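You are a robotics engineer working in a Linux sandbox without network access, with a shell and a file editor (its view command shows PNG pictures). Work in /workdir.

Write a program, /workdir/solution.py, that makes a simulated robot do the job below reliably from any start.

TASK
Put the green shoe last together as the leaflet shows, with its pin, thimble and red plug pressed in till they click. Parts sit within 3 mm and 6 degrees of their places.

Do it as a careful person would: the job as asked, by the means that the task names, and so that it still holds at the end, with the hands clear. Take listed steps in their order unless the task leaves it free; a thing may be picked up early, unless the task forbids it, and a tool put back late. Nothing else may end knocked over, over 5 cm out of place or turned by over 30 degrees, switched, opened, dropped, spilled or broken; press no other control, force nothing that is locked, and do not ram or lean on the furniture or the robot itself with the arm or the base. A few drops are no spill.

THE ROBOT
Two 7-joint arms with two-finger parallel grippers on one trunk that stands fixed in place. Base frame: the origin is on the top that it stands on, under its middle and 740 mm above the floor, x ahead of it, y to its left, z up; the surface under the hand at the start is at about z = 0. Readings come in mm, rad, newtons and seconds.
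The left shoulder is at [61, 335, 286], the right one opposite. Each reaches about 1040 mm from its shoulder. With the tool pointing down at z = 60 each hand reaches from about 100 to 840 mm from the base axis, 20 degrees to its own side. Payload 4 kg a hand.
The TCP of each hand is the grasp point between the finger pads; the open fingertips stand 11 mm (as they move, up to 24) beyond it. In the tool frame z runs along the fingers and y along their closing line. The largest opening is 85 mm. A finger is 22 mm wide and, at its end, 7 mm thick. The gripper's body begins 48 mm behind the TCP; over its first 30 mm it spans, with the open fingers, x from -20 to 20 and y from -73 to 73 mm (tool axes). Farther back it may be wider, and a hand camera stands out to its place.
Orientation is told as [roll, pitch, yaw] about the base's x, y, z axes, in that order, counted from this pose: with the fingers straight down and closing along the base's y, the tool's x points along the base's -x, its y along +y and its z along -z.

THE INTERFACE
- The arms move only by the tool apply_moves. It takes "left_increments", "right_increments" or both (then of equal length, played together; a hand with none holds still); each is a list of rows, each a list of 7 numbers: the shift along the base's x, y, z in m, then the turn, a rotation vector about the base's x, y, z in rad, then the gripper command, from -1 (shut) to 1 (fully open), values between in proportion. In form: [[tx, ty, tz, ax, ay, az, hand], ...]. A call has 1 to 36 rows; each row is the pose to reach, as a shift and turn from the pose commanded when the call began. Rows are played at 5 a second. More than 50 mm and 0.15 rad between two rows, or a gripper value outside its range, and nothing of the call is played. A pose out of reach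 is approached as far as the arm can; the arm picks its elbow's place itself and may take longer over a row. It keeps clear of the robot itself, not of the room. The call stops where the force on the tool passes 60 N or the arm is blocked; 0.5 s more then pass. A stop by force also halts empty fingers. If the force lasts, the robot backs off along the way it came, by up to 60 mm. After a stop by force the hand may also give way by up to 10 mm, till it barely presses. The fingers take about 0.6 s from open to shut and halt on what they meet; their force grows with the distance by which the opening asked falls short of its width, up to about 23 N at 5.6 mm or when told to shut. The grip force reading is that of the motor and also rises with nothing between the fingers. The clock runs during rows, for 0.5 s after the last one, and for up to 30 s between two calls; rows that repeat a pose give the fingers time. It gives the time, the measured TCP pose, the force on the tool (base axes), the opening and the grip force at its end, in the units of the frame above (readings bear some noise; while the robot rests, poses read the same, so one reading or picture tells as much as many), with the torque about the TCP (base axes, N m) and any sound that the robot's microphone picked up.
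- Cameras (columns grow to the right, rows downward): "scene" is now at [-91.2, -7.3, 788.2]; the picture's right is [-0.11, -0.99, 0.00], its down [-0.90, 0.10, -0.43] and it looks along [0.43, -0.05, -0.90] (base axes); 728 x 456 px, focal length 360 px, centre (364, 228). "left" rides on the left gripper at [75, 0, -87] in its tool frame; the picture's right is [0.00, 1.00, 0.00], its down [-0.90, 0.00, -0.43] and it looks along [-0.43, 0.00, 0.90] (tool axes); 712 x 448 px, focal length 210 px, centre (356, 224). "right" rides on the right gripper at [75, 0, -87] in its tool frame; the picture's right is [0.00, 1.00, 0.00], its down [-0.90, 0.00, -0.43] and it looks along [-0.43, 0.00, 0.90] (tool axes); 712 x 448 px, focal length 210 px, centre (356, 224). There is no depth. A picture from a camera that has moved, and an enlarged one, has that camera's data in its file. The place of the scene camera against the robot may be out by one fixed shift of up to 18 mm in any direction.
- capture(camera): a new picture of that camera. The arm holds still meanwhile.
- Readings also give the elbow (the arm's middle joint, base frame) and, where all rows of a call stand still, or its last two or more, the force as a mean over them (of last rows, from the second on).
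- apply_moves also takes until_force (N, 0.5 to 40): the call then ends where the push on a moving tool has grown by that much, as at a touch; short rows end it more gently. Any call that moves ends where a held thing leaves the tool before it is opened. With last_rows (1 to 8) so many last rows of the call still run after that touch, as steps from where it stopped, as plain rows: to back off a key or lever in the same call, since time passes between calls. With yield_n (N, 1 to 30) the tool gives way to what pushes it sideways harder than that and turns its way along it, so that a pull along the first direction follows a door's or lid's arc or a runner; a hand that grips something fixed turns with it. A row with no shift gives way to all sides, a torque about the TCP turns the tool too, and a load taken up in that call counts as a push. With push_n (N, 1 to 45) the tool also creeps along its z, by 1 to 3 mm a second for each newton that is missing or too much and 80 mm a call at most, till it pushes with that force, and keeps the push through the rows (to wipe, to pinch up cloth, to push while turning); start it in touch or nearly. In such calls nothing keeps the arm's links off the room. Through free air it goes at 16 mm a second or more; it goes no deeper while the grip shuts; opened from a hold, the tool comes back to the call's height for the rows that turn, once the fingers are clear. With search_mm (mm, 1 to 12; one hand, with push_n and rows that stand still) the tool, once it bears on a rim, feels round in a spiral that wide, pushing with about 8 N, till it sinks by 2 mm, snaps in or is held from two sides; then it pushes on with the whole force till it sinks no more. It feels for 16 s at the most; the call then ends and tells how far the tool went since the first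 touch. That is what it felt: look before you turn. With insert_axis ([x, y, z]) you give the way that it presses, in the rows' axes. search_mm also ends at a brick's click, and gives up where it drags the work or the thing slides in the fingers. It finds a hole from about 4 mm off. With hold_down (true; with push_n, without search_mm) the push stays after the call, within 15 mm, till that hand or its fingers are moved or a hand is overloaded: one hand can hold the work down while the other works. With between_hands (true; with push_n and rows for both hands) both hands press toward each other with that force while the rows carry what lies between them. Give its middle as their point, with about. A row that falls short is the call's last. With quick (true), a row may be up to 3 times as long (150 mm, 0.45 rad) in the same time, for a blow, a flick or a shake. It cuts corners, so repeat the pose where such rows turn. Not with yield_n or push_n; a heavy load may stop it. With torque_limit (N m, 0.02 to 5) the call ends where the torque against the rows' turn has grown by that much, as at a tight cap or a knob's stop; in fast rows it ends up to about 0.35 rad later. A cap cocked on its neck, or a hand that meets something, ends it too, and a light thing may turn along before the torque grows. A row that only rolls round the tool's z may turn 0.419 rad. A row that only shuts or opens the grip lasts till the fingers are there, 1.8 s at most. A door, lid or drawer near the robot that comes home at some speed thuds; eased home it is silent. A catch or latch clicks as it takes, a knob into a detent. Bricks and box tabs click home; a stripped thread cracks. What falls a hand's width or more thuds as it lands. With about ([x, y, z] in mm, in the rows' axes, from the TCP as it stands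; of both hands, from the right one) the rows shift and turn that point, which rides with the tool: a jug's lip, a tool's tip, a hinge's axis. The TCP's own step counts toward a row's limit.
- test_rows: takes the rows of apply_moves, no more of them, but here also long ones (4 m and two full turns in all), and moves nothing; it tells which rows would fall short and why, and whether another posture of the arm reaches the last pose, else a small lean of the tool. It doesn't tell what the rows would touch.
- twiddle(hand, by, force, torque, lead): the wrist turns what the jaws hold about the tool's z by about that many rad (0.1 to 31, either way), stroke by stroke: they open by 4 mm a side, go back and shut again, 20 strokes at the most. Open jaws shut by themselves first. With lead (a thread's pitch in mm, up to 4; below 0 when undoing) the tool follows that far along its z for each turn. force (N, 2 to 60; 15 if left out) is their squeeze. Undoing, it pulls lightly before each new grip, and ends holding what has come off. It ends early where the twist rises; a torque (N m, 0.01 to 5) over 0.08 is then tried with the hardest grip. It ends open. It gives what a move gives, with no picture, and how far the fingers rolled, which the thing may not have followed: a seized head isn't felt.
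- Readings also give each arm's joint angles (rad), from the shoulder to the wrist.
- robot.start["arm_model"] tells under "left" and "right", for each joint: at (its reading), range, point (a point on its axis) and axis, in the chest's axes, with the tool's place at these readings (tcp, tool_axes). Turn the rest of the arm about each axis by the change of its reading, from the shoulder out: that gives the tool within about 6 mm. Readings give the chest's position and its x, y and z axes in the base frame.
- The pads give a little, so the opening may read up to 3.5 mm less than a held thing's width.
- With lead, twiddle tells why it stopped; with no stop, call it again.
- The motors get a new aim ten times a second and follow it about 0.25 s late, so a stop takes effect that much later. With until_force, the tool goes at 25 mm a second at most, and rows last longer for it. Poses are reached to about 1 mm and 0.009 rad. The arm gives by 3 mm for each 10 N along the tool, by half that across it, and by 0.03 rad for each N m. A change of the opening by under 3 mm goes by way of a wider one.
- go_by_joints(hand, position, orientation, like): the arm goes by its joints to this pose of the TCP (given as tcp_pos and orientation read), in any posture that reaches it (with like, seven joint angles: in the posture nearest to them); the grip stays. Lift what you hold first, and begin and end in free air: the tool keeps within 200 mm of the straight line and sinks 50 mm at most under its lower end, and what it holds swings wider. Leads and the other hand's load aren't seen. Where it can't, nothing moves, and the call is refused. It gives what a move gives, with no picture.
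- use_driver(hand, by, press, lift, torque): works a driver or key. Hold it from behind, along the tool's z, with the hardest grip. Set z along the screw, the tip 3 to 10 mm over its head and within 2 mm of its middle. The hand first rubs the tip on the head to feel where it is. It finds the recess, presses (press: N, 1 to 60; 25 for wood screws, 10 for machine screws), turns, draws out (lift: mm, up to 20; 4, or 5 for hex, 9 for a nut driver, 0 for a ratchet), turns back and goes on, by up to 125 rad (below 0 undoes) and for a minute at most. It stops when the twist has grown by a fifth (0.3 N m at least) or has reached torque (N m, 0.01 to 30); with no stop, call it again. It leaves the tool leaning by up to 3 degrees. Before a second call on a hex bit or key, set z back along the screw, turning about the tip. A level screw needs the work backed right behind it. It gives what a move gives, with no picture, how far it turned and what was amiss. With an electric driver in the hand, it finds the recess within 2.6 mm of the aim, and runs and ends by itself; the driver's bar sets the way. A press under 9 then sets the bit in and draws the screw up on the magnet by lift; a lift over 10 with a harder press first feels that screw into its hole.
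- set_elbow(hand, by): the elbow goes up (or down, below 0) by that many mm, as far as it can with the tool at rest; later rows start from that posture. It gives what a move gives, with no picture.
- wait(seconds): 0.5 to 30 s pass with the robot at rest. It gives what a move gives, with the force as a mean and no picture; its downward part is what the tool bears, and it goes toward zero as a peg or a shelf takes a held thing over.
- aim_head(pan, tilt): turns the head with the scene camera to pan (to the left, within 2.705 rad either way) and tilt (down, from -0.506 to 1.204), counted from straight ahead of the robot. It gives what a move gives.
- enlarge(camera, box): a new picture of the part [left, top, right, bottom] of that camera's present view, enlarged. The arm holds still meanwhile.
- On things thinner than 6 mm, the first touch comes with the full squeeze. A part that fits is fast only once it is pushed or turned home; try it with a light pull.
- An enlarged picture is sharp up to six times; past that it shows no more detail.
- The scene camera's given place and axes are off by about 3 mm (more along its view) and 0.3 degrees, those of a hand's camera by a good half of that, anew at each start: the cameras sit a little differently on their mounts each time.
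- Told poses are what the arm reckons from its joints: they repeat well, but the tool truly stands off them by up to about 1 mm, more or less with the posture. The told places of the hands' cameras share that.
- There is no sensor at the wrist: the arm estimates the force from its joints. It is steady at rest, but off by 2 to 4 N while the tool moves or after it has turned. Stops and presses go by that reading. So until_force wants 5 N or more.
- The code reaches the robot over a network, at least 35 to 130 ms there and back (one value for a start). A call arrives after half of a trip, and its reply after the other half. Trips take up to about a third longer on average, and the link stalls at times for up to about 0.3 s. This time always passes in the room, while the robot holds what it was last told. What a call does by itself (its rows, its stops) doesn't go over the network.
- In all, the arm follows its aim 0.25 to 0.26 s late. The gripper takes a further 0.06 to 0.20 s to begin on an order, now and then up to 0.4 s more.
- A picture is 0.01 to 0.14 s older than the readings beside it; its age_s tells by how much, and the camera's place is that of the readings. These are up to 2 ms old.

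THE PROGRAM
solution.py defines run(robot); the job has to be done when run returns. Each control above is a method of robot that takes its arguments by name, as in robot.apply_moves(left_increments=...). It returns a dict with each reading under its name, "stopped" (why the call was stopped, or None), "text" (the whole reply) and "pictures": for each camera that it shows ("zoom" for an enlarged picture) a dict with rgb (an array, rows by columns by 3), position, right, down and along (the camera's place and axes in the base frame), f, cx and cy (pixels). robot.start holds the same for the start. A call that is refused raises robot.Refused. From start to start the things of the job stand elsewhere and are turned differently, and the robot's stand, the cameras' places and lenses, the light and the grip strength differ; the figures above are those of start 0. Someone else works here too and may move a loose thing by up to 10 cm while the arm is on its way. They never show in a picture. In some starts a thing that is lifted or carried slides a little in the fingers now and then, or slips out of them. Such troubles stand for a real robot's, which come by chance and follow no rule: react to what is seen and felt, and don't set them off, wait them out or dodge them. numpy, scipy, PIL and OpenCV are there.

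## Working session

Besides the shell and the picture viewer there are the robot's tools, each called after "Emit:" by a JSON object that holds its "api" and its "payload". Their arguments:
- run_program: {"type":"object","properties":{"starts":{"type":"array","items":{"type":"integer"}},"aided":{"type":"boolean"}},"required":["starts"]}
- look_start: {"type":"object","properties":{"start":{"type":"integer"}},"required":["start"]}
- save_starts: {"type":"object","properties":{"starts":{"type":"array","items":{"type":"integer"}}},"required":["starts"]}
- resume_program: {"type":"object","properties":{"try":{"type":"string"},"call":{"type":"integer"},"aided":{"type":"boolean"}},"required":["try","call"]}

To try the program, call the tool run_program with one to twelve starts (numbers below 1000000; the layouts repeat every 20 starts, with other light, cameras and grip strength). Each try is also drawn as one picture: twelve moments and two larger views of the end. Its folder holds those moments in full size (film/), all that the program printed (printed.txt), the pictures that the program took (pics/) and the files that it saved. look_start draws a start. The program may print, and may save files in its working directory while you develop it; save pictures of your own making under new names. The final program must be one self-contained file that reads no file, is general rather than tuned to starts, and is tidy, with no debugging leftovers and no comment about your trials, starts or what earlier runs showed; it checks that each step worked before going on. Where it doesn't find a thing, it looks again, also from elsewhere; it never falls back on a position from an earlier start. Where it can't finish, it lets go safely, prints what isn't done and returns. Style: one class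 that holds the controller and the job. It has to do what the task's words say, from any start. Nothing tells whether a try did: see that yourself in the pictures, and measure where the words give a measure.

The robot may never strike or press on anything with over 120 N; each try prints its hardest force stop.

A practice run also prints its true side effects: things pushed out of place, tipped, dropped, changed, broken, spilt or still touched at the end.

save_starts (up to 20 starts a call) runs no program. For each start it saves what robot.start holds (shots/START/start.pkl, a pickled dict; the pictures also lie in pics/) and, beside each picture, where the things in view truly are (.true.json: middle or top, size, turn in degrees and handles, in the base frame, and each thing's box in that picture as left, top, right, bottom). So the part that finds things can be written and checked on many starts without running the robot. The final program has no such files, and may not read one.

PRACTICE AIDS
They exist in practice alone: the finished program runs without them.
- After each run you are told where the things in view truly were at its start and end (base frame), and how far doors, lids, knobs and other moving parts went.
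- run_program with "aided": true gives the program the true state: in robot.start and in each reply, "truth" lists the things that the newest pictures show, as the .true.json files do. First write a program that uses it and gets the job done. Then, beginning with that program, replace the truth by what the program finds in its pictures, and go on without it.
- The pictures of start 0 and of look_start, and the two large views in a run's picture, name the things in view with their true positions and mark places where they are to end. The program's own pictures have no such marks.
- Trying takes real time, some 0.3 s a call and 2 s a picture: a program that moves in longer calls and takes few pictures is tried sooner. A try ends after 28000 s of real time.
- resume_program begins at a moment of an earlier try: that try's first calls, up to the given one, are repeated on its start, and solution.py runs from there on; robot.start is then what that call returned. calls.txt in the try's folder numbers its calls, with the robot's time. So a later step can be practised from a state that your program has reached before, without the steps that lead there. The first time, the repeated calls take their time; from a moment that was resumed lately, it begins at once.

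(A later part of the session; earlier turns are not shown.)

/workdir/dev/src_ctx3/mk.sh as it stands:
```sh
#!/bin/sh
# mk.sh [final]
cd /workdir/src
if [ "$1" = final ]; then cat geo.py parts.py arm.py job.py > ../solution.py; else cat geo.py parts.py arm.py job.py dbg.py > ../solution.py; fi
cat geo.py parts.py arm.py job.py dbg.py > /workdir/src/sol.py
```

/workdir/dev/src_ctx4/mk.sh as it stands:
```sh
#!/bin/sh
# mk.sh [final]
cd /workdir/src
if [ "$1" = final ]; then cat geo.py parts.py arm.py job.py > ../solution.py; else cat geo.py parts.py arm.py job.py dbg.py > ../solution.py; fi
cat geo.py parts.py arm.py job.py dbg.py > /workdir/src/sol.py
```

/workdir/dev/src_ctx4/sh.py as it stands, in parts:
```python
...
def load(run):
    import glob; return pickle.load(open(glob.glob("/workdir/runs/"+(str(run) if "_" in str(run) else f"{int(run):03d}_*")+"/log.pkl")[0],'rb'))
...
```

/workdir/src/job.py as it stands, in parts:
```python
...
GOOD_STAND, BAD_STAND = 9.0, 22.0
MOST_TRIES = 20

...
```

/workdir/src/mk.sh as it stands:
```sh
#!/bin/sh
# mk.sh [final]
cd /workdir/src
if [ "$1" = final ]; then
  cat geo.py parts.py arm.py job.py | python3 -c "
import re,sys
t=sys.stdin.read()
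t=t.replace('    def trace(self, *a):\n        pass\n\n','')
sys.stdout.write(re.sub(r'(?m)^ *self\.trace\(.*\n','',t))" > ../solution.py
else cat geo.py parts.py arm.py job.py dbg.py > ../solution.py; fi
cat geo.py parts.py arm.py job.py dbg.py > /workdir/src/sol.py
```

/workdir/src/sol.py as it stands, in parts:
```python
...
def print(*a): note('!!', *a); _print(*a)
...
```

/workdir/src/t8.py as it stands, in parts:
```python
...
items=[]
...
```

```bash
cd /workdir/src && sed -n 450,901p job.py
```

```text
    def trace(self, *a):
        pass

    # ------------------------------------------------------------ planning

    def shape(self, name):
        return STAGES[(HEEL in self.done) + (INSTEP in self.done)] if name == FORE else SHAPES[name]

    def cloud(self, name):
        points = self.shape(name).cloud
        if name == FORE:
            points = np.vstack([points, *(SHAPES[n].cloud + PLACES[n][0] for n in FITTINGS if n in self.done)])
        return carry(self.poses[name], points)

    def room(self, *without):
        """All that the hands have to keep off, as a tree of points."""
        clouds = [ROBOT.cloud] + [self.cloud(name) for name in self.poses if name not in without]
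        if LEAFLET in self.poses:
            clouds.append(carry(self.poses[LEAFLET], BEHIND_LEAFLET.cloud))
        if BIN in self.poses:
            clouds.append(WALLS.cloud + self.poses[BIN][:3, 3])
        return tree(np.vstack(clouds))

    def goals(self, name, poses, prices=0.0, on_last=False, inserting=False):
        """Poses in which to take or leave a part, with their prices and with what stands in the way."""
        return SimpleNamespace(poses=np.array(poses), prices=np.zeros(len(poses)) + prices, inserting=inserting,
                               room=self.room(name, FORE if on_last else name),
                               last=tree(self.cloud(FORE)) if on_last else None)

    def costs(self, hand, hold, goals):
        """What each of the goals costs with the part held thus; infinite where it cannot be done."""
        tools, balls = goals.poses @ inverse(hold.held), hand_balls(hold.width + 8)
        good = (tools[:, 2, 2] < -0.45) & (abs(tools[:, 2, 1]) < 0.5)
        good[good] = lowest(tools[good], balls) > 0.4
        costs = goals.prices.copy()
        if goals.last:
            good[good] = gap(goals.last, tools[good], balls, 3) > 1.2
        if goals.inserting:
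            costs += 2 * np.maximum(0, -tools[:, 2, 0])
            if hold.name in BLOCKS:
                good &= tools[:, :3, 0] @ self.poses[FORE][:3, 0] > 0.5
            good &= tools[:, 2, 0] < 0.4 if hold.name == PIN else tools[:, 2, 2] < -0.8
        if good.any():
            costs[good] += effort(hand, tools[good], opening_for(hold.width), goals.room)
        return np.where(good, costs, np.inf)

    def cheapest(self, hand, hold, goals, height=100, tries=3):
        """The cheapest of the goals that the hand really reaches with the part held thus; or None."""
        costs, tools = self.costs(hand, hold, goals) + self.whim(len(goals.poses)), goals.poses @ inverse(hold.held)
        marks = carry(tools, 80 * np.eye(3))
        for _ in range(tries):
            k = costs.argmin()
            if np.isfinite(costs[k]) and self.reaches(hand, tools[k], height):
                return goals.poses[k]
            costs[length(marks - marks[k]).max(1) < 40] = np.inf
        return None

    def whim(self, count=None):
        """A random surcharge that grows with the tries, so that a plan that fails is not tried for ever."""
        return 0.6 * max(0, self.tries - 2) * self.dice.random(count)

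    def plan_grasp(self, name, goals):
        """The best hand and hold to take a part to one of the goals, and the part's pose, spun to suit; or None."""
        spins = [frame(turn=spin) for spin in turns(24 if name in FITTINGS else 1)]
        here = self.goals(name, self.poses[name] @ spins, on_last=is_perched(SHAPES[name], self.poses[name]))
        choices = []
        for hand, hold in product(SIDES, holds(name)):
            cost = self.costs(hand, hold, here).min() + hold.price + self.whim()
            if np.isfinite(cost):
                choices.append((cost + self.costs(hand, hold, goals).min(), hand, hold))
        for cost, hand, hold in sorted(choices, key=lambda choice: choice[0]):
            pose = self.cheapest(hand, hold, here) if np.isfinite(cost) else None
            if pose is not None and self.cheapest(hand, hold, goals) is not None:
                return hand, hold, pose
        return None

    def plan_drag(self, name, stuck):
        """The hand, tool pose, width and shift with which to drag a part so that the stuck one gets room; or None."""
        cloud, room = self.cloud(name), self.room(name)
        tools, widths, prices = rough_holds(cloud)
        own, costs = tree(cloud), np.full((len(SIDES), len(tools)), np.inf)
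        for width in np.unique(widths):
            group = widths == width
            group[group] = gap(own, tools[group], hand_balls(width + 10), 3) > 1
            if group.any():
                costs[:, group] = [effort(hand, tools[group], width + 10, room) + prices[group] for hand in SIDES]
        body, shifts, steps = as_balls(cloud[::len(cloud) // 300 + 1]), circle(0, 0, 50, 0), np.linspace(0, 1, 6)
        hindrance = room if name == stuck else tree(self.cloud(stuck))
        gains = gap(hindrance, np.array([frame(shift) for shift in shifts]), body, 60)
        inward = shifts @ unit((WORK_MIDDLE - cloud.mean(0)) * (1, 1, 0))
        shifts = [shifts[k] for k in np.argsort(-gains - 0.4 * inward) if gains[k] > 25][:8]
        costs += 2 * self.whim(len(tools))
        for side, k in zip(*np.unravel_index(np.argsort(costs, None)[:min(60, np.isfinite(costs).sum())], costs.shape)):
            hand = list(SIDES)[side]
            for shift in shifts if self.reaches(hand, tools[k]) else ():
                way = np.array([frame(step * shift) for step in steps])
                free = gap(room, way, body, 5)
                if free.min() > free[0] - 0.5 and np.isfinite(effort(hand, way @ tools[k], widths[k] + 10, room)).all():
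                    return hand, tools[k], widths[k], shift
        return None

    def places(self, name):
        """The poses in which the fingers may leave a part in the last."""
        point, entry = PLACES[name]
        ways = [(0, 0)]
        if name in FITTINGS:
            heights = {PIN: range(1, 12, 2), THIMBLE: range(1, 22, 2), PLUG: range(1, 8)}[name]
            ways = list(product(heights, turns(24)))
        poses = [self.poses[FORE] @ frame(point + UP * z, yaw) for z, yaw in ways]
        return self.goals(name, poses, [z / entry for z, _ in ways], on_last=True, inserting=True)

    def spots(self, name):
        """Poses on free parts of the table, priced by the moves that it takes to get a part from there to its place."""
        room, points = self.room(name), np.array(list(product(range(140, 480, 30), range(-270, 271, 30), [0.0])))
        free = np.minimum(room.query(points + 20 * UP)[0] - SHAPES[name].radius, 70)
        tools = np.array([tool_pose(point + 40 * UP, np.pi) for point in points])
        efforts = np.minimum([effort(hand, tools, WIDEST, room) for hand in SIDES], 8)
        prices = np.where(free > 10, (70 - free) / 15, 30) + efforts.mean(0) + efforts.min(0)
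        prices += 5 * sum(length(points - used) < 50 for other, used in self.stopovers if other == name)
        chosen = []
        for k in np.argsort(prices):
            if len(chosen) < 5 and all(length(points[k] - points[other]) > 55 for other in chosen):
                chosen.append(k)
        ways = [(frame(points[k], yaw) @ pose, prices[k] - prices.min() + price, frame(points[k], yaw) @ settled)
                for k, yaw, (pose, price, settled) in product(chosen, turns(12), leavings(name))]
        poses, prices, settled = (np.array(column) for column in zip(*ways))
        goals = self.goals(name, poses, prices)
        if name != FORE and FORE in self.poses:
            pairs, places = list(product(SIDES, holds(name))), self.places(name)
            moves = np.array([self.costs(hand, hold, goals) + hold.price for hand, hold in pairs])
            placing = in_hand = np.array([self.costs(hand, hold, places).min() for hand, hold in pairs])
            settles = cKDTree(poses.reshape(-1, 16)).query(settled.reshape(-1, 16))[1]
            for _ in range(4):
                onward = (moves + in_hand[:, None]).min(0)[settles] + 10
                in_hand = np.minimum(placing, (moves + onward).min(1))
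            goals.prices += np.minimum(onward, 200)
        return goals

    def stands(self, poses):
        """The best of these poses for the forepart, priced by how awkward each makes the rest of the job."""
        moved = length(poses[:, :2, 3] - self.poses[FORE][:2, 3])
        free = np.minimum(np.where(moved > 0, gap(self.room(FORE), poses, as_balls(SHAPES[FORE].few), 60), 60),
                          gap(self.room(FORE, HEEL), poses, as_balls(SHAPES[HEEL].few), 60))
        costs = np.where(free > 12, (60 - free) / 15, 30) + moved / 600
        for count, name in zip((800, 300, 150, 100), (HEEL, INSTEP, PIN, THIMBLE)):
            order = np.argsort(costs)[:count]
            poses, costs = poses[order], costs[order]
            if name in BLOCKS:
                tools = [max((inverse(hold.held) for hold in holds(name)), key=lambda tool: tool[0, 0] - tool[2, 2])]
            else:
                tools = presses(name)[::3 if name == THIMBLE else 1]
            room, opening = self.room(*BLOCKS[:2 if name == HEEL else 3]), opening_for(holds(name)[0].width)
            efforts = [np.min([effort(hand, poses @ tool, opening, room) for tool in tools], 0) for hand in SIDES]
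            costs = costs + np.minimum(np.min(efforts, 0), 20) + np.minimum(efforts, 6).mean(0) / 2
        return self.goals(FORE, poses, costs)

    def station(self, name):
        """The hand, and its tool's pose in the last's frame, with which to press a part home; or None."""
        tools, room = self.poses[FORE] @ presses(name), self.room(FORE, name)
        choices = []
        for hand in SIDES:
            costs = effort(hand, tools, 30, room) + length(self.tool(hand)[:3, 3] - tools[0, :3, 3]) / 100
            costs += [0.3 * length(rotvec(tool @ inverse(self.tool(hand)))) for tool in tools]
            choices += [(cost, hand, k) for k, cost in enumerate(costs) if np.isfinite(cost)]
        for _, hand, k in sorted(choices):
            self.make_way_for(hand)
            if self.reaches(hand, tools[k], PLACES[name][1] + 25):
                return hand, presses(name)[k]
        return None

    # ------------------------------------------------------------ handling the parts

    def pinch(self, name, hand, grasp, width, opening):
        """Bring the fingers round a part where it lies and shut them; grasp is the tool's pose in the part's frame."""
        self.make_way_for(hand)
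        self.openings[hand] = opening

        def hover(level):
            tool = self.poses[name] @ grasp
            return drawn_back(tool, level - lowest(tool[None], hand_balls(width))[0] + 60 * max(0, -tool[2, 0]))

        top, balls = self.cloud(name)[:, 2].max(), hand_balls(opening)
        self.travel(hand, hover(max(105, top + 25)))
        self.confirm(hand, name, 10)
        way = np.array([drawn_back(self.poses[name] @ grasp, height) for height in (0, 20, 45, 75)])
        for other in [other for other in self.poses if other not in (name, LEAFLET, BIN)]:
            if gap(tree(self.cloud(other)), way, balls).min() < 12:
                self.measure(hand, other, 8)
        if gap(self.room(name), way, balls).min() < 0.7:
            raise RuntimeError(f"there is no room for the fingers at the {name}")
        self.go(hand, hover(top + 15))
        self.confirm(hand, name)
        if lowest((self.poses[name] @ grasp)[None], hand_balls(width))[0] < -1:
            raise RuntimeError(f"the {name} does not lie as it seemed to")
        self.go(hand, hover(top + 4))
        self.go(hand, self.poses[name] @ grasp, 6, until_force=10)
        self.grip(hand, 0, touching=True)

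    def drag(self, name, hand, tool, width, shift):
        """Pinch a part and slide it along the table."""
        self.pinch(name, hand, inverse(self.poses[name]) @ tool, width, width + 10)
        self.move(hand, shifted(self.aims[hand], shift), 4, touching=True, until_force=25)
        self.grip(hand, self.width(hand) + 14, touching=True)
        self.poses[name] = shifted(self.poses[name], shift)

    def pick_up(self, name, hand, hold, pose):
        """Take a part where it lies, see how it sits in the fingers and lift it."""
        self.poses[name], grasp = pose, inverse(hold.held)
        self.pinch(name, hand, grasp, hold.width, opening_for(hold.width))
        held = inverse(self.tool(hand)) @ self.poses.pop(name)
        held[1, 3] -= (held @ grasp)[1, 3]
        self.load = SimpleNamespace(name=name, hand=hand, width=hold.width, held=held, first=held, sag=0.0)
        if not -6.5 < self.width(hand) - hold.width < 3.5:
            self.release()
            raise RuntimeError(f"the {name} was not gripped well")
        self.measure_load(standing=True)
        self.go(hand, raised(self.aims[hand], 25), 6)

    def holding(self, pose):
        """The tool's pose that brings the load to this pose."""
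        return pose @ inverse(self.load.held)

    def release(self):
        """Let go of the load and draw the fingers off it."""
        load, pose = self.load, self.unload()
        self.grip(load.hand, max(load.width, 13) + (22 if load.name in BLOCKS else 9), touching=True)
        short = carry(pose, SHAPES[load.name].corners)[:, 2].max() - self.bottom(load.hand)
        self.move(load.hand, drawn_back(self.aims[load.hand], max(0, short) + 15))

    def set_down(self, goals):
        """Leave the load on the table, in the cheapest of the goals to which there is a way."""
        name, hand, above = self.load.name, self.load.hand, 30 + self.load.sag
        pose = self.cheapest(hand, self.load, goals, above, tries=15)
        if pose is None:
            raise RuntimeError(f"there is no place in reach for the {name}")
        self.travel(hand, self.holding(raised(pose, above)))
        self.measure_load()
        if self.move(hand, self.holding(raised(pose, 5)), 5, until_force=10):
            self.move(hand, self.holding(raised(pose, -0.7)), 2, touching=True, until_force=12)
        self.release()
        self.poses[name] = resting(SHAPES[name], pose)
        self.stopovers.append((name, carry(pose, SHAPES[name].middle) * (1, 1, 0)))

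    def insert(self, goal):
        """Bring the load over its place in the last, feel for the way in and slide it in as far as the goal.

        Once it has entered it is not drawn out again, for it might take the last along.
        """
        name, hand = self.load.name, self.load.hand
        point, entry = PLACES[name]
        goal = shifted(inverse(self.poses[FORE]) @ goal, (-0.7 * (name == HEEL), 0, 0))
        left = goal[2, 3] - point[2]

        def at(height, aside=(0, 0)):
            tool = self.holding(self.poses[FORE] @ raised(goal, height - left))
            return shifted(tool, rot(yaw_of(tool[:3, :3] @ DOWN) * UP) @ (*aside, 0))

        def look():
            slid = self.measure_load()
            if not np.isfinite(slid):
                raise RuntimeError(f"the {name} cannot be made out in the fingers")
            return slid

        above = 50 if name in (*BLOCKS, PIN) else entry + 8
        lookout = at(above + 12, (20 * (name in FITTINGS), 0))
        self.travel(hand, raised(lookout, 70 * max(0, -lookout[2, 0])))
        look()
        self.confirm(hand, FORE, 8)
        self.measure(hand, FORE, 2, MOUTHS[name])
        if name == INSTEP:
            for height in (above, entry + 4):
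                self.go(hand, shifted(at(height), 3 * self.poses[FORE][:3, 0]), 6, until_force=10)
        else:
            self.go(hand, at(above))
        for aside in ASIDES:
            self.go(hand, at(entry + 3, aside), 5)
            if look() > 0.3:
                self.go(hand, at(entry + 3, aside), 5)
            height = max(left, entry - 5)
            free = self.move(hand, at(height, aside), 2.5, touching=True, until_force=18)
            look()
            lag = (self.tool(hand) @ self.load.held)[2, 3] - point[2] - height
            self.trace("slide", hand, name, aside, free, lag)
            if free and lag < 2.5:
                self.move(hand, at(left - 1.5 * (name in BLOCKS), aside), 2.5, touching=True, until_force=18)
                return self.release()
        raise RuntimeError(f"the {name} does not go in")

    def seat(self, name):
        """See whether a part is in its place and press it home if need be; tell whether it is there."""
        station = self.station(name)
        if not station:
            self.park(*SIDES)
            raise RuntimeError(f"neither hand can get over the place of the {name}")
        (hand, press), entry, home = station, PLACES[name][1], self.clicked
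        for _ in range(3):
            self.openings[hand] = 60
            self.travel(hand, raised(self.poses[FORE] @ press @ frame((25, 0, 0)), entry + 25))
            height = self.inspect(hand, name)
            if height is None:
                return False
            if (home and height < 3) or (name in BLOCKS and height < 2):
                return True
            tool = self.poses[FORE] @ press
            self.openings[hand] = 0
            self.go(hand, raised(tool, height + 20), 4)
            self.go(hand, raised(tool, height + 3), 8)
            for depth in (5, 9, 13):
                self.move(hand, raised(tool, -depth), 1.5, touching=True)
                home = self.clicked if name in FITTINGS and depth < 13 else (self.tool(hand) - tool)[2, 3] < 1.5
                self.trace("press", hand, name, depth, self.tool(hand)[2, 3] - tool[2, 3])
                if home:
                    break
            self.move(hand, raised(tool, entry + 25), 8)
        return False

    def make_room(self):
        """Move the forepart if the last cannot well be built where it lies; tell whether it was moved."""
        here = self.stands(self.poses[FORE][None]).prices[0] if self.poses[FORE][2, 2] > 0.999 else np.inf
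        if here < GOOD_STAND:
            return False
        grid = product(range(140, 480, 30), range(-150, 151, 30), turns(12))
        goals = self.stands(np.array([frame((x, y, 0), yaw) for x, y, yaw in grid]))
        self.trace("stand", "left", here, goals.prices.min())
        goals.prices[goals.prices > here - 2] = np.inf
        if np.isinf(goals.prices).all():
            return False
        plan = self.plan_grasp(FORE, goals)
        if plan:
            self.pick_up(FORE, *plan)
            self.set_down(goals)
        elif here > BAD_STAND:
            self.work_free(FORE)
        return bool(plan) or here > BAD_STAND

    def work_free(self, name):
        """Drag a part that cannot be taken away from what hems it in, or else its nearest neighbour away from it."""
        own, movers = tree(self.cloud(name)), [name]
        gaps = {other: own.query(self.cloud(other))[0].min() for other, pose in self.poses.items()
                if other not in (name, *FIXTURES) and not is_perched(SHAPES[other], pose)}
        if gaps and min(gaps.values()) < 60:
            movers.append(min(gaps, key=gaps.get))
        for mover in movers if self.tries % 3 < 2 else movers[::-1]:
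            plan = self.plan_drag(mover, name)
            if plan:
                return self.drag(mover, *plan)
        raise RuntimeError(f"neither hand can get at the {name}")

    def bring(self, name):
        """Take a part to its place in the last, or else do what gets it nearer to that."""
        self.survey([FORE, name])
        if FORE not in self.poses and self.done and PIN not in self.done:
            raise RuntimeError(f"the {self.done.pop()} may have come off")
        if FORE not in self.poses or name not in self.poses:
            self.tries += 4
            raise RuntimeError(f"the {name if FORE in self.poses else FORE} cannot be found")
        if name == HEEL and self.make_room():
            return
        places = self.places(name)
        if not self.station(name) or all(self.cheapest(*way, places) is None for way in product(SIDES, holds(name))):
            return self.work_free(FORE)
        plan = self.plan_grasp(name, places) or self.plan_grasp(name, self.spots(name))
        if not plan:
            return self.work_free(FORE if is_perched(SHAPES[name], self.poses[name]) else name)
        self.pick_up(name, *plan)
        goal = self.cheapest(self.load.hand, self.load, self.places(name), tries=6)
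        if goal is None:
            return self.set_down(self.spots(name))
        self.clicked = False
        self.insert(goal)

    def clear_hands(self):
        """Put down what is held and lift the hands off the work."""
        if self.load:
            name, hand = self.load.name, self.load.hand
            self.measure_load()
            self.rise(hand, 95 if gap(self.room(), self.aims[hand][None], self.balls(hand))[0] < 10 else 25)
            self.set_down(self.spots(name))
        for hand in SIDES:
            if self.openings[hand] == 0:
                self.grip(hand, self.width(hand) + 10, touching=True)
            self.rise(hand, 125)

    def may_be_seated(self, name):
        """Whether a part left the hand near its place and has not been seen anywhere else since."""
        if FORE not in self.poses:
            self.survey([FORE])
        if FORE not in self.poses or name not in self.let_go_at:
            return False
        place, seen = carry(self.poses[FORE], PLACES[name][0])[:2], self.poses.get(name)
        if seen is not None and length(seen[:2, 3] - place) < 4 and seen[2, 2] > 0.99:
            del self.poses[name]
        return name not in self.poses and length(self.let_go_at[name][:2, 3] - place) < 110

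    def assemble(self):
        """Get the parts home one after the other, trying anew after mishaps."""
        for _ in range(MOST_TRIES * len(STEPS)):
            if len(self.done) == len(STEPS) or self.tries >= MOST_TRIES:
                return
            name = STEPS[len(self.done)]
            try:
                self.clear_hands()
                if self.may_be_seated(name) and self.seat(name):
                    self.done.append(name)
                    self.clicked, self.tries = False, 0
                    continue
                self.bring(name)
            except RuntimeError as trouble:
                print(f"Trying again: {trouble}.")
            self.tries += 1

    def prepare(self):
        """Clear the view, get to know the cameras and find everything."""
        self.call("aim_head", pan=0.0, tilt=1.12)
        for hand in 3 * list(SIDES):
            with suppress(RuntimeError):
                self.park(hand)
        table = np.array(list(product(range(60, 300, 10), range(-250, 250, 10), [0])))
        for camera in self.lenses:
            self.lenses[camera] = self.call("capture", camera=camera)["pictures"][camera]
            view = make_view(self.lenses[camera])
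            self.greys[camera] = np.median(view.tints[indices(view, project(view, table))], 0)
        for hand in SIDES:
            self.calibrate_hand_camera(hand)
        self.survey()
        self.calibrate_scene_camera()
        if len(self.poses) < len(self.loose_things()):
            self.survey(self.loose_things())

    def finish(self):
        """Leave nothing in the hands, and the hands clear of the work."""
        try:
            self.clear_hands()
        except RuntimeError:
            if self.load:
                hand, self.load.sag = self.load.hand, 0.0
                self.move(hand, raised(self.aims[hand], -self.bottom(hand)), 5, until_force=8)
                self.release()
        self.park(*SIDES)

    def run(self):
        for stage in (self.prepare, self.assemble, self.finish):
            try:
                stage()
            except RuntimeError as trouble:
                print(f"Broken off: {trouble}.")
        left = STEPS[len(self.done):]
        print("Not in place: " + ", ".join(left) + "." if left else "The shoe last is put together.")


def run(robot):
    LastAssembler(robot).run()
```

```bash
cd /workdir && sed -n 105,215p runs/030_start154/calls.txt | tr '\n' ';'; echo; ls runs/030_start154/film; ls runs/030_start154/pics | grep png | tr '\n' ' ' | cut -c1-2500
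```

```text
105 133.7 s apply_moves;106 135.1 s apply_moves;107 135.2 s enlarge;108 136.3 s apply_moves;109 137.9 s apply_moves;110 138.1 s enlarge;111 139.3 s apply_moves;112 139.5 s enlarge;113 140.6 s apply_moves;114 142.2 s apply_moves;115 142.3 s enlarge;116 146.0 s apply_moves;117 148.3 s apply_moves;118 150.1 s apply_moves;119 151.5 s apply_moves;120 151.7 s test_rows;121 152.9 s apply_moves;122 153.1 s enlarge;123 153.3 s enlarge;124 156.0 s apply_moves;125 158.0 s apply_moves;126 160.0 s apply_moves;127 160.1 s enlarge;128 160.3 s enlarge;129 160.4 s enlarge;130 160.5 s enlarge;131 161.4 s test_rows;132 161.6 s test_rows;133 161.8 s test_rows;134 161.9 s test_rows;135 164.3 s apply_moves;136 166.1 s set_elbow;137 168.3 s apply_moves;138 170.9 s set_elbow;139 171.0 s enlarge;140 172.8 s apply_moves;141 172.9 s enlarge;142 174.0 s apply_moves;143 176.6 s apply_moves;144 178.4 s apply_moves;145 178.6 s enlarge;146 180.5 s apply_moves;147 180.8 s test_rows;148 182.9 s apply_moves;149 184.2 s set_elbow;150 186.0 s apply_moves;151 188.6 s apply_moves;152 190.4 s set_elbow;153 193.1 s apply_moves;154 194.0 s set_elbow;155 195.3 s apply_moves;156 196.2 s set_elbow;157 196.3 s enlarge;158 213.1 s test_rows;159 213.8 s test_rows;160 214.6 s test_rows;161 215.3 s test_rows;162 216.3 s test_rows;163 217.8 s test_rows;164 218.6 s test_rows;165 219.3 s test_rows;166 220.8 s test_rows;167 221.5 s test_rows;168 223.3 s test_rows;169 225.1 s test_rows;170 226.2 s test_rows;171 227.2 s test_rows;172 228.7 s test_rows;173 228.8 s enlarge;174 242.9 s test_rows;175 243.7 s test_rows;176 244.3 s test_rows;177 244.9 s test_rows;178 245.8 s test_rows;179 247.1 s test_rows;180 247.7 s test_rows;181 248.4 s test_rows;182 249.8 s test_rows;183 250.4 s test_rows;184 252.1 s test_rows;185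 253.9 s test_rows;186 255.0 s test_rows;187 255.9 s test_rows;188 257.3 s test_rows;189 257.4 s enlarge;190 271.4 s test_rows;191 272.1 s test_rows;192 272.7 s test_rows;193 273.3 s test_rows;194 274.1 s test_rows;195 274.8 s test_rows;196 275.5 s test_rows;197 276.7 s test_rows;198 278.1 s test_rows;199 278.7 s test_rows;200 280.3 s test_rows;201 282.1 s test_rows;202 283.2 s test_rows;203 284.6 s test_rows;204 285.5 s test_rows;205 285.6 s enlarge;206 299.5 s test_rows;207 300.3 s test_rows;208 300.9 s test_rows;209 301.5 s test_rows;210 302.3 s test_rows;211 303.0 s test_rows;212 304.4 s test_rows;213 305.1 s test_rows;214 306.4 s test_rows;215 307.1 s test_rows;
00_0s.png
01_20s.png
02_54s.png
03_80s.png
04_117s.png
05_146s.png
06_213s.png
07_271s.png
08_441s.png
09_555s.png
10_733s.png
11_793s.png
000_left.png 000_right.png 000_scene.png 014_scene.png 015_right.png 016_left.png 018_zoom.png 022_zoom.png 024_zoom.png 025_zoom.png 026_zoom.png 027_zoom.png 028_zoom.png 030_zoom.png 031_zoom.png 032_zoom.png 033_zoom.png 035_zoom.png 036_zoom.png 037_zoom.png 038_zoom.png 040_zoom.png 041_zoom.png 042_zoom.png 044_zoom.png 045_zoom.png 046_zoom.png 047_zoom.png 049_zoom.png 050_zoom.png 051_zoom.png 052_zoom.png 053_zoom.png 055_zoom.png 056_zoom.png 057_zoom.png 058_zoom.png 059_zoom.png 060_zoom.png 061_zoom.png 069_zoom.png 071_zoom.png 076_zoom.png 081_zoom.png 091_zoom.png 092_zoom.png 093_zoom.png 094_zoom.png 103_zoom.png 106_zoom.png 111_zoom.png 123_zoom.png 124_zoom.png 125_zoom.png 128_zoom.png 132_zoom.png 134_zoom.png 137_zoom.png 145_zoom.png 146_zoom.png 151_zoom.png 152_zoom.png 153_zoom.png 154_zoom.png 164_zoom.png 166_zoom.png 171_zoom.png 185_zoom.png 203_zoom.png 221_zoom.png 238_zoom.png 255_zoom.png 272_zoom.png 289_zoom.png 306_zoom.png 323_zoom.png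 340_zoom.png 357_zoom.png 374_zoom.png 391_zoom.png 408_zoom.png 425_zoom.png 442_zoom.png 459_zoom.png 476_zoom.png 492_zoom.png 509_zoom.png 
```

```bash
cd /workdir && cp solution.py /workdir/src/final_030.py && cp src/job.py src/job_030.py.bak && cp src/arm.py src/arm_030.py.bak && sed -n 150,185p src/job.py && cat > solution.py <<'EOF'
import numpy as np
def run(robot):
    s = robot.start
    print(s.get("text"))
    print({k: s[k] for k in s if k.startswith("left")})
    for row in ([0,0,0.02,0,0,0,-1],[0,0,-0.05,0,0,0,-1],[-0.05,0,0,0,0,0,-1],[0,0.1,0,0,0,0,-1],[0,0,0,0,0,0.3,-1],[0,0,0,0,0,-0.3,-1],[-0.1,0.1,-0.1,0,0,0,-1]):
        print(row, robot.test_rows(left_increments=[row])["text"][:400])
EOF
python - <<'EOF'
import pickle,glob
s=pickle.load(open(sorted(glob.glob('/workdir/shots/*/start.pkl'))[0],'rb'))
for h in ('left','right'):
    m=s['arm_model'][h]
    print(h, m if not isinstance(m,dict) else {k:v for k,v in m.items()})
EOF
```

```text
            for turn in (yaw, yaw - np.copysign(2 * np.pi, yaw)):
                across = between(first, last, 30 if bulge == 0 else 18, turn)
                across[:, :3, 3] += bulge * np.sin(np.linspace(0, np.pi, len(across) + 1)[1:, None]) * outward
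                twist = np.unwrap(np.r_[joint, posture(hand, across)[1]])
                ways.append((abs(twist[-1]) + 3 * max(0, abs(twist).max() - 3.2) + 0.02 * abs(turn), turn, across))
            across = min(ways, key=lambda way: way[:2])[2]
            legs = [between(start, first, 20)] * int(first[2, 3] > start[2, 3]) + [across]
            legs += [between(last, goal, 20)] * int(last[2, 3] > goal[2, 3])
            poses = np.vstack([start[None], *legs])
            if posture(hand, poses)[0].min() < least or length(np.diff(poses[:, :3, 3], axis=0)).max() > 45:
                continue
            room_left = clearance(np.vstack([poses, (poses[1:] + poses[:-1]) / 2])).min()
            if room_left >= margin:
                return legs
            if best is None or room_left > best[0]:
                best = room_left, legs
        return best[1] if best and best[0] >= min(margin, 6) else []

    def reaches(self, hand, tool, height=100):
        """Whether there is a free way to that height over a tool pose, and the robot says that it can go on down."""
        legs = self.route(hand, raised(tool, height))
        if not legs:
            return False
        way = np.vstack(legs)
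        poses = [*way[::-(len(way) // 28 + 1)][::-1], *between(way[-1], tool, 30)]
        return "fall short" not in self.call("test_rows", **self.increments(hand, poses))["text"]

    def rise(self, hand, level):
        """Go straight up till the lowest point of the hand and its load is at that level."""
        short = level - self.bottom(hand)
        if short > 1:
            self.move(hand, raised(self.aims[hand], short))

    def park(self, *hands):
        for hand in hands:
            if length(self.tool(hand)[:3, 3] - PARKS[hand][:3, 3]) > 10:
left {'at': [0.11118, 0.37978, -0.52203, 1.58354, 0.19635, 1.23308, 2.47121], 'range': [[-3.05433, 3.05433], [-2.19911, 2.19911], [-3.05433, 3.05433], [0.03491, 2.53073], [-3.05433, 3.05433], [-2.04204, 2.04204], [-3.05433, 3.05433]], 'point': [[60.0, 330.0, -128.3], [60.6, 335.3, 0.0], [138.8, 333.0, 195.4], [212.8, 319.2, 392.0], [363.5, 192.2, 323.7], [441.8, 130.2, 288.4], [441.3, 130.2, 120.9]], 'axis': [[0.0, 0.0, -1.0], [0.111, 0.9938, 0.0], [0.3685, -0.0412, 0.9287], [0.5564, 0.8101, -0.1849], [0.7399, -0.5843, -0.3333], [0.6195, 0.785, -0.0009], [-0.0022, 0.0006, -1.0]], 'slides': [False, False, False, False, False, False, False], 'tcp': [441.0, 130.3, -21.1], 'tool_axes': [[-1.0, -0.0024, 0.0022], [-0.0024, 1.0, 0.0006], [-0.0022, 0.0006, -1.0]]}
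right {'at': [0.57718, 0.51278, 1.04632, 1.57394, -0.45501, 1.31895, -2.61328], 'range': [[-3.05433, 3.05433], [-2.19911, 2.19911], [-3.05433, 3.05433], [0.03491, 2.53073], [-3.05433, 3.05433], [-2.04204, 2.04204], [-3.05433, 3.05433]], 'point': [[60.0, -330.0, -128.3], [62.9, -334.5, 0.0], [152.9, -283.5, 183.4], [241.7, -221.9, 364.0], [418.4, -318.4, 309.5], [507.1, -369.9, 283.2], [507.4, -369.7, 115.7]], 'axis': [[0.0, 0.0, 1.0], [-0.5456, 0.838, 0.0], [-0.4112, -0.2677, -0.8714], [0.3589, 0.8311, -0.4247], [-0.8366, 0.4882, 0.2484], [0.5042, 0.8636, 0.001], [-0.0011, -0.0005, 1.0]], 'slides': [False, False, False, False, False, False, False], 'tcp': [507.5, -369.6, -26.3], 'tool_axes': [[-1.0, 0.0002, -0.0011], [0.0002, 1.0, 0.0005], [0.0011, 0.0005, -1.0]]}
```

Emit:
{"api": "resume_program", "payload": {"try": "030_start154", "call": 155}}

```text
start 154: the program ran to its end; ended at 196 s after 7 calls; force stops 0; side effects: sl block is still touched; picture: runs/031_start154/film.png
truly, at the start (base frame, mm): last forepart middle [163.0, -20.0, 23.0], turned 149.0 degrees; last heel part middle [184.0, 202.0, 39.0], turned -27.0 degrees; instep block middle [184.0, 404.0, 21.0], turned -72.0 degrees; lock pin middle [55.0, -60.0, 17.0], turned -133.0 degrees; steel thimble middle [292.0, -173.0, 16.0], turned 52.0 degrees; size plug middle [250.0, -126.0, 7.0], turned -79.0 degrees; leaflet middle [389.0, 143.0, 133.0], turned -83.0 degrees; fittings holder middle [176.0, -220.0, 8.0], turned -90.0 degrees; parts bin middle [401.0, -425.0, 63.0], turned -94.0 degrees
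truly, at the end (base frame, mm): last forepart middle [169.0, 72.0, 23.0], turned 120.0 degrees; last heel part middle [224.0, -18.0, 39.0], turned 120.0 degrees; instep block middle [333.0, 43.0, 204.0], turned -172.0 degrees; lock pin middle [55.0, -60.0, 17.0], turned -133.0 degrees; steel thimble middle [292.0, -173.0, 16.0], turned 52.0 degrees; size plug middle [250.0, -126.0, 7.0], turned -79.0 degrees; leaflet middle [389.0, 143.0, 133.0], turned -83.0 degrees; parts bin middle [401.0, -425.0, 63.0], turned -94.0 degrees; fittings holder middle [176.0, -220.0, 8.0], turned -90.0 degrees
time: 195.3
left_tcp_pos: [355.2, 46.8, 220.8]
left_orientation: [0.065, 0.079, 0.173]
left_force: [7.7, -0.8, 2.9]
left_ft_torque: [0.32, 1.01, 0.05]
left_gripper_width: 47.5
left_grip_force: 39.6
left_joint angles: [3.06, -0.846, 1.66, 1.689, 0.768, 1.482, 1.461]
left_elbow: [370.9, 343.2, 568.8]
left hand out of reach, approached as far as the arm can: row 3 (row 3: joint 1 at its end (1 is at the shoulder); short by 11.0 mm and 0.105 rad)
right_tcp_pos: [330.1, -399.8, 330.0]
right_orientation: [0.002, 0.0, -3.142]
right_force: [-1.1, -0.9, -1.5]
right_ft_torque: [0.07, -0.34, 0.23]
right_gripper_width: 85.1
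right_grip_force: 0.1
right_joint angles: [0.157, -0.086, 0.377, 1.861, 0.033, 1.358, 0.213]
right_elbow: [28.0, -340.9, 705.0]
left joints allow a turn about the tool's z of: [1.571, -4.538]
chest position: [0.1, 0.0, 285.8]
chest axes: [[1.0, 0.0, 0.0], [0.0, 1.0, 0.0], [0.0, 0.0, 1.0]]
head pan, tilt: [0.002, 1.122]
{'left_tcp_pos': [355.2, 46.8, 220.8], 'left_orientation': [0.065, 0.079, 0.173], 'left_force': [7.7, -0.8, 2.9], 'left_ft_torque': [0.32, 1.01, 0.05], 'left_gripper_width': 47.5, 'left_grip_force': 39.6, 'left_joint angles': [3.06, -0.846, 1.66, 1.689, 0.768, 1.482, 1.461], 'left_elbow': [370.9, 343.2, 568.8], 'left hand out of reach, approached as far as the arm can': 'row 3 (row 3: joint 1 at its end (1 is at the shoulder); short by 11.0 mm and 0.105 rad)', "left joints allow a turn about the tool's z of": [1.571, -4.538]}
[0, 0, 0.02, 0, 0, 0, -1] every row is in reach
[0, 0, -0.05, 0, 0, 0, -1] left hand would fall short: row 1 (row 1: joint 1 at its end (1 is at the shoulder); short by 31.0 mm and 0.0 rad; another posture of the arm reaches the last pose)
[-0.05, 0, 0, 0, 0, 0, -1] every row is in reach
[0, 0.1, 0, 0, 0, 0, -1] every row is in reach
[0, 0, 0, 0, 0, 0.3, -1] every row is in reach
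[0, 0, 0, 0, 0, -0.3, -1] left hand would fall short: row 1 (row 1: joint 1 at its end (1 is at the shoulder); short by 1.0 mm and 0.209 rad; another posture of the arm reaches the last pose)
[-0.1, 0.1, -0.1, 0, 0, 0, -1] every row is in reach
```

```bash
cd /workdir && cp src/final_030.py solution.py && sed -n 180,215p src/job.py && cat src/jt.py && cat src/jt2.py && cat src/fk.py && ls runs | awk -F_ '{print $1}' | uniq -c | tail -15
```

```text
        if short > 1:
            self.move(hand, raised(self.aims[hand], short))

    def park(self, *hands):
        for hand in hands:
            if length(self.tool(hand)[:3, 3] - PARKS[hand][:3, 3]) > 10:
                self.rise(hand, 105 if self.poses else 300)
                self.openings[hand] = WIDEST
                self.travel(hand, PARKS[hand])
                if self.now[hand + "_joint angles"][5] < 0:
                    self.travel(hand, STRETCHES[hand])
                    self.unwind(hand)
                    self.travel(hand, PARKS[hand])
                if abs(self.now[hand + "_joint angles"][2] - HOME[2]) > 1:
                    self.unwind(hand)

    def unwind(self, hand):
        """Bring an arm whose wrist or shoulder has turned over back to its usual posture, if there is a way."""
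        with suppress(RuntimeError):
            self.call("go_by_joints", hand=hand, position=self.now[hand + "_tcp_pos"],
                      orientation=self.now[hand + "_orientation"], like=HOME)
            self.aims[hand] = self.tool(hand)

    def make_way_for(self, hand):
        self.park(*(other for other in SIDES if other != hand))

    # ------------------------------------------------------------ looking

    def enlarge(self, camera, corner, share):
        size = np.array(self.lenses[camera]["rgb"].shape[1::-1])
        bounds = [int(v) for v in (*corner, *(corner + share * size))]
        return self.call("enlarge", camera=camera, box=bounds)["pictures"]["zoom"]

    def view(self, camera, picture):
        error = self.camera_errors[camera]
        return make_view(picture, self.tool(camera)[:3, :3] @ error if camera in SIDES else error, self.greys[camera])
from fk import *
import glob
for f in sorted(glob.glob(f'/workdir/runs/{sys.argv[1]}*/joints.pkl')):
    J=pickle.load(open(f,'rb')); out=[f.split('/')[-2]]
    for h in SIDES:
        q=np.array([j[2][h][1] for j in J]); e=np.array([j[2][h][2] for j in J]); T=np.array([j[2][h][0] for j in J])
        dev=length(e-posture(h,T)[2]); wall=[j[3][1,3]-251 for j in J if j[3] is not None][-1]
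        out.append(f"{h[0]}: j1 {q[:,0].min():.1f}..{q[:,0].max():.1f} j2>{q[:,1].min():.1f} |j3|<{abs(q[:,2]).max():.1f} |j5|<{abs(q[:,4]).max():.1f} j6>{q[:,5].min():.2f} dev<{dev.max():.0f}" + (f" wall {(e[:,1]-wall).min():.0f}" if h=='right' else ''))
    print(' | '.join(out), 'se', sum(j[1]=='set_elbow' for j in J))
from fk import *
J=pickle.load(open(f'/workdir/runs/{sys.argv[1]}/joints.pkl','rb')); h=sys.argv[2]; cond=sys.argv[3]; last=None; rows=[]
for n,c,d,b in J:
    T,q,e=d[h]
    if last is not None and abs(q-last).max()<0.05: continue
    last=q; m=posture(h,T[None]); dev=length(e-m[2][0])
    rows.append((eval(cond), f"{n} {c[:3]} p{T[:3,3].round().astype(int)} z{T[:3,2].round(1)} q{q.round(1)} tw{m[1][0]:.1f} e{e.round().astype(int)} dev{dev:.0f}"))
k=[i for i,r in enumerate(rows) if r[0]][0]; a,b=int(sys.argv[4]),int(sys.argv[5])
for r in rows[max(0,k-a):k+b]: print(' '.join(r[1].split()))
from sh import *
class Fake(LastAssembler):
    def __init__(s, l, done):
        s.l=l; s.poses=dict(l['poses']); s.done=list(done); s.load=None; s.let_go_at={}
        d=dict(l['pic']); d['rgb']=cv2.imdecode(d['jpg'],1); s.v=make_view(d,0.0,l['grey'])
    def zoom(s,*a,**k): return s.v
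    def overview(s,*a,**k): return s.v
    def tool(s,h): return s.l['tool']
    def width(s,h): return s.l['w']
STEPS_=(HEEL,INSTEP,PIN,THIMBLE,PLUG)
def fake(run,k):
    l=load(run)[k]; return Fake(l,STEPS_[:l['stage']-1]),l
def desc(n,T,sh): return f"{carry(T,SHAPES[n].middle).round(1)} axis {T[:3,2].round(2)} {sh:.2f}"
from builtins import print
class Plan(LastAssembler):
    def __init__(s,poses,done=()):
        s.poses=dict(poses); s.done=list(done); s.load=None; s.aims=dict(PARKS); s.tries=0; s.dice=np.random.default_rng(0); s.let_go_at={}; s.stopovers=[]
        s.openings=dict.fromkeys(SIDES,WIDEST); s.tests=0
        s.now={h+'_joint angles':[0]*6+[-SIDES[h]*posture(h,PARKS[h][None])[1][0]] for h in SIDES}
    def width(s,h): return s.openings[h]
    def tool(s,h): return s.aims[h]
    def call(s,c,**k): s.tests+=1; return dict(text='')
      8 017
      8 018
      8 019
      1 020
      8 021
      1 022
      8 023
      1 024
      1 025
      1 026
     10 027
     12 028
     10 029
     10 030
      1 031
```

```bash
cd /workdir/src && python jt.py 027 && python jt.py 028 && ./mk.sh && python - <<'EOF'
import re
s=open('/workdir/solution.py').read()
s=s.replace("MOST_TRIES = 20","MOST_TRIES = 3")
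open('/workdir/solution.py','w').write(s)
EOF
```

```text
027_start100 | l: j1 -0.3..1.1 j2>-0.1 |j3|<0.7 |j5|<0.6 j6>0.33 dev<119 | r: j1 -0.8..1.4 j2>-0.2 |j3|<1.2 |j5|<0.5 j6>0.43 dev<154 wall 201 se 14
027_start101 | l: j1 -0.7..1.5 j2>-0.1 |j3|<1.0 |j5|<1.2 j6>0.56 dev<108 | r: j1 -0.9..1.4 j2>-0.2 |j3|<1.4 |j5|<0.5 j6>0.39 dev<175 wall 196 se 6
027_start102 | l: j1 -0.2..1.2 j2>-0.1 |j3|<0.6 |j5|<0.4 j6>0.45 dev<90 | r: j1 -0.1..2.4 j2>-0.8 |j3|<2.6 |j5|<0.7 j6>0.34 dev<272 wall 261 se 9
027_start103 | l: j1 -0.2..1.2 j2>-0.1 |j3|<1.0 |j5|<0.4 j6>0.43 dev<95 | r: j1 0.1..1.3 j2>-0.2 |j3|<1.3 |j5|<0.6 j6>0.43 dev<155 wall 444 se 6
027_start104 | l: j1 0.0..1.6 j2>-0.2 |j3|<1.1 |j5|<0.4 j6>0.42 dev<70 | r: j1 -0.8..1.7 j2>-0.4 |j3|<1.4 |j5|<0.6 j6>0.47 dev<182 wall 233 se 8
027_start105 | l: j1 -0.1..1.5 j2>-0.2 |j3|<1.1 |j5|<0.4 j6>0.43 dev<74 | r: j1 -0.3..1.3 j2>-0.2 |j3|<1.2 |j5|<0.5 j6>0.36 dev<144 wall 388 se 10
027_start106 | l: j1 -0.1..1.8 j2>-0.1 |j3|<1.0 |j5|<0.7 j6>0.24 dev<97 | r: j1 0.1..2.1 j2>-0.6 |j3|<1.3 |j5|<0.8 j6>0.43 dev<220 wall 262 se 8
027_start107 | l: j1 -0.5..1.9 j2>-0.3 |j3|<1.2 |j5|<0.8 j6>0.35 dev<123 | r: j1 0.3..1.5 j2>-0.1 |j3|<0.7 |j5|<0.3 j6>0.53 dev<65 wall 262 se 4
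027_start108 | l: j1 -0.8..1.2 j2>-0.1 |j3|<1.2 |j5|<0.7 j6>0.44 dev<153 | r: j1 -0.5..1.6 j2>-0.3 |j3|<1.1 |j5|<1.3 j6>0.30 dev<101 wall 249 se 18
027_start109 | l: j1 -0.3..1.6 j2>-0.2 |j3|<1.0 |j5|<1.9 j6>0.14 dev<119 | r: j1 -1.0..1.7 j2>-0.2 |j3|<1.6 |j5|<1.3 j6>0.44 dev<235 wall 147 se 10
028_start110 | l: j1 -0.3..1.0 j2>-0.1 |j3|<0.4 |j5|<0.2 j6>0.39 dev<47 | r: j1 -0.5..1.1 j2>-0.1 |j3|<0.8 |j5|<0.3 j6>0.45 dev<92 wall 261 se 2
028_start111 | l: j1 -0.5..1.2 j2>-0.1 |j3|<0.6 |j5|<0.6 j6>0.35 dev<93 | r: j1 -0.8..1.4 j2>-0.2 |j3|<1.3 |j5|<0.6 j6>0.36 dev<179 wall 161 se 8
028_start112 | l: j1 -0.5..1.6 j2>-0.2 |j3|<1.1 |j5|<1.4 j6>0.33 dev<144 | r: j1 -0.6..1.2 j2>-0.1 |j3|<1.1 |j5|<0.5 j6>0.42 dev<144 wall 306 se 11
028_start113 | l: j1 0.1..1.3 j2>-0.2 |j3|<0.7 |j5|<0.7 j6>0.32 dev<71 | r: j1 -0.1..1.7 j2>-0.5 |j3|<1.1 |j5|<0.8 j6>0.32 dev<217 wall 192 se 6
028_start114 | l: j1 -1.4..1.5 j2>-0.3 |j3|<1.3 |j5|<0.8 j6>0.48 dev<190 | r: j1 0.2..1.3 j2>-0.1 |j3|<0.6 |j5|<0.4 j6>0.38 dev<86 wall 319 se 10
028_start115 | l: j1 -0.5..0.9 j2>-0.1 |j3|<0.6 |j5|<0.6 j6>0.32 dev<98 | r: j1 -0.7..1.0 j2>-0.1 |j3|<1.1 |j5|<0.5 j6>0.54 dev<148 wall 314 se 6
028_start116 | l: j1 -0.0..1.5 j2>-0.2 |j3|<0.9 |j5|<1.6 j6>0.35 dev<137 | r: j1 -0.1..1.1 j2>-0.1 |j3|<0.8 |j5|<0.3 j6>0.42 dev<79 wall 494 se 5
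028_start117 | l: j1 -0.7..1.1 j2>-0.1 |j3|<0.7 |j5|<1.0 j6>0.42 dev<87 | r: j1 -0.8..1.9 j2>-0.2 |j3|<1.1 |j5|<0.8 j6>0.47 dev<99 wall 260 se 6
028_start118 | l: j1 -0.2..1.0 j2>-0.1 |j3|<0.5 |j5|<0.6 j6>0.52 dev<109 | r: j1 -1.1..1.5 j2>-0.2 |j3|<1.7 |j5|<0.7 j6>0.40 dev<261 wall 216 se 7
028_start119 | l: j1 -0.2..1.2 j2>-0.1 |j3|<0.4 |j5|<0.4 j6>0.52 dev<62 | r: j1 -0.9..1.6 j2>-0.3 |j3|<1.4 |j5|<1.1 j6>0.38 dev<197 wall 231 se 15
028_start122 | l: j1 -0.4..1.2 j2>-0.2 |j3|<0.7 |j5|<0.5 j6>0.41 dev<100 | r: j1 0.2..1.3 j2>-0.2 |j3|<1.0 |j5|<1.0 j6>0.33 dev<95 wall 442 se 8
028_start128 | l: j1 -0.7..1.0 j2>-0.1 |j3|<1.2 |j5|<0.7 j6>0.42 dev<148 | r: j1 -1.0..1.6 j2>-0.1 |j3|<1.3 |j5|<1.1 j6>0.41 dev<124 wall 261 se 12
```

Emit:
{"api": "run_program", "payload": {"starts": [154]}}

```text
start 154: the program ran to its end; ended at 184 s after 150 calls; force stops 0; side effects: none; picture: runs/032_start154/film.png
truly, at the start (base frame, mm): last forepart middle [163.0, -20.0, 23.0], turned 149.0 degrees; last heel part middle [184.0, 202.0, 39.0], turned -27.0 degrees; instep block middle [184.0, 404.0, 21.0], turned -72.0 degrees; lock pin middle [55.0, -60.0, 17.0], turned -133.0 degrees; steel thimble middle [292.0, -173.0, 16.0], turned 52.0 degrees; size plug middle [250.0, -126.0, 7.0], turned -79.0 degrees; leaflet middle [389.0, 143.0, 133.0], turned -83.0 degrees; fittings holder middle [176.0, -220.0, 8.0], turned -90.0 degrees; parts bin middle [401.0, -425.0, 63.0], turned -94.0 degrees
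truly, at the end (base frame, mm): last forepart middle [169.0, 71.0, 23.0], turned 120.0 degrees; last heel part middle [224.0, -19.0, 39.0], turned 119.0 degrees; instep block middle [184.0, 404.0, 21.0], turned -72.0 degrees; lock pin middle [55.0, -60.0, 17.0], turned -133.0 degrees; steel thimble middle [292.0, -173.0, 16.0], turned 52.0 degrees; size plug middle [250.0, -126.0, 7.0], turned -79.0 degrees; parts bin middle [401.0, -425.0, 63.0], turned -94.0 degrees; leaflet middle [389.0, 143.0, 133.0], turned -83.0 degrees; fittings holder middle [176.0, -220.0, 8.0], turned -90.0 degrees
Trying again: the last forepart is not where it was seen.
Not in place: last heel part, instep block, lock pin, steel thimble, size plug.
DONE 0 t 183.7 calls 150 cpu 45
```

```bash
cd /workdir && tail -32 runs/032_start154/trace.txt | cut -c1-190; cat > solution.py <<'EOF'
def run(robot):
    s = robot.start
    print({k[5:]: s[k] for k in ("left_tcp_pos", "left_orientation", "left_joint angles", "left_elbow")})
EOF
```

```text
  [64/23] measure l last fore 0.87 moved [-0. -0.  0.] [-0. -0.  0.] at [139.8 -92.   22.5]
!! Trying again: the last forepart is not where it was seen.
  [72] stand left [39.74, 7.09] F [-10.1, 0.1, -2.9]
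[74] t=82.9 GRASP last forepart left [141. -92.  20.] w 75.5 tilt -15.0 roll -0.0 twist [0.67] down [ 0.  0. -1.] cpu 39
  [78/25] measure l last fore 0.92 moved [0.7 0.1 0. ] [-0.  -0.   0.1] at [140.4 -91.9  22.5]
  [80/26] measure l last fore 0.92 moved [-0.5  0.2  0. ] [-0. -0. -0.] at [139.9 -91.7  22.5]
  [84/27] load l last fore 0.85 moved [ 0.1 -0.   0.1] [-0.5 -0.8  0. ] at [140.2 -91.3  22.6]
   width 73.7
  [90/28] load l last fore 0.86 moved [-0.1  0.   0.4] [ 0.2 -0.2 -0.1] at [169.7  69.8  52.9]
[92] RELEASE last forepart w 73.7 tilt -16.0 down [ 0.  0. -1.] at [169.  70.  23.]
  [102/30] measure s instep bl 0.67 moved [0.  0.2 0. ] [0.  0.  0.4] at [186.  404.4  21. ]
  [103/31] measure s instep bl 0.34 moved [0.6 0.1 0. ] [ 0.  -0.   0.5] at [196.4  42.   57. ]
  [104/32] measure s instep bl 0.32 moved [0.3 0.2 0. ] [-0.  -0.1 -0. ] at [191.2 389.5  41.4] down [-0.99 -0.15  0.02]
  [105/33] measure s instep bl 0.39 moved [ 0.5 -1.  -0.2] [-2.1 -0.1 -1.4] at [176.8  54.   39.5] down [0.45 0.01 0.89]
  [106/34] measure s instep bl 0.44 moved [-0.1 -1.7 -0.2] [ 0.3 -0.9  1.3] at [289.4 154.7  18.2] down [ 0.16 -0.89  0.42]
[110] t=122.0 GRASP last heel part right [180. 209.  36.] w 59 tilt -0.0 roll 0.0 twist [-1.87] down [ 0.  0. -1.] cpu 45
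  [114/35] measure r last heel 0.96 moved [-1.8 -1.7  0. ] [0.  0.  0.1] at [185.3 202.   39.1]
  [116/36] measure r last heel 0.97 moved [-0.1 -0.2  0. ] [-0.  0.  0.] at [185.2 201.8  39.1]
  [120/37] load r last heel 0.96 moved [0.1 0.  0. ] [0. 0. 0.] at [185.4 202.   39.1]
   width 57.8
  [130/38] load r last heel 0.85 moved [-0.5  0.2  1. ] [-0.7 -1.1  0.8] at [223.7 -19.6 102. ]
  [131/39] measure r last fore 0.96 moved [-1.1  1.5  0. ] [-0.  -0.  -0.1] at [168.1  71.4  22.5]
  [132/40] measure r last fore 0.94 moved [-0.  0.  0.] [-0.   0.  -0.1] at [168.1  71.4  22.5]
  [135/41] load r last heel 0.88 moved [ 0.1  0.1 -0.1] [-0.1  0.2 -0.2] at [223.1 -18.   78.2]
  [138/42] load r last heel 0.90 moved [ 0.6 -1.2  0.2] [3.5 1.8 0.2] at [224.5 -19.4  71. ]
  [138] slide right ['last heel part', (0, 0), True, 4.98] F [0.4, -0.4, -0.5]
  [140/43] load r last heel 0.87 moved [ 0.1 -0.2 -0.3] [0.5 0.1 0. ] at [223.5 -18.2  77.6]
  [143/44] load r last heel 0.92 moved [-0.1  0.  -3.4] [-0.2  0.   1. ] at [223.6 -18.4  66.6]
  [143] slide right ['last heel part', (0, 0), True, -3.4] F [-0.4, -0.7, -2.8]
[144] RELEASE last heel part w 56.2 tilt -3.0 down [ 0.01  0.01 -1.  ] at [223. -18.  40.]
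!! Not in place: last heel part, instep block, lock pin, steel thimble, size plug.
!! DONE 0 t 183.7 calls 150 cpu 45
```

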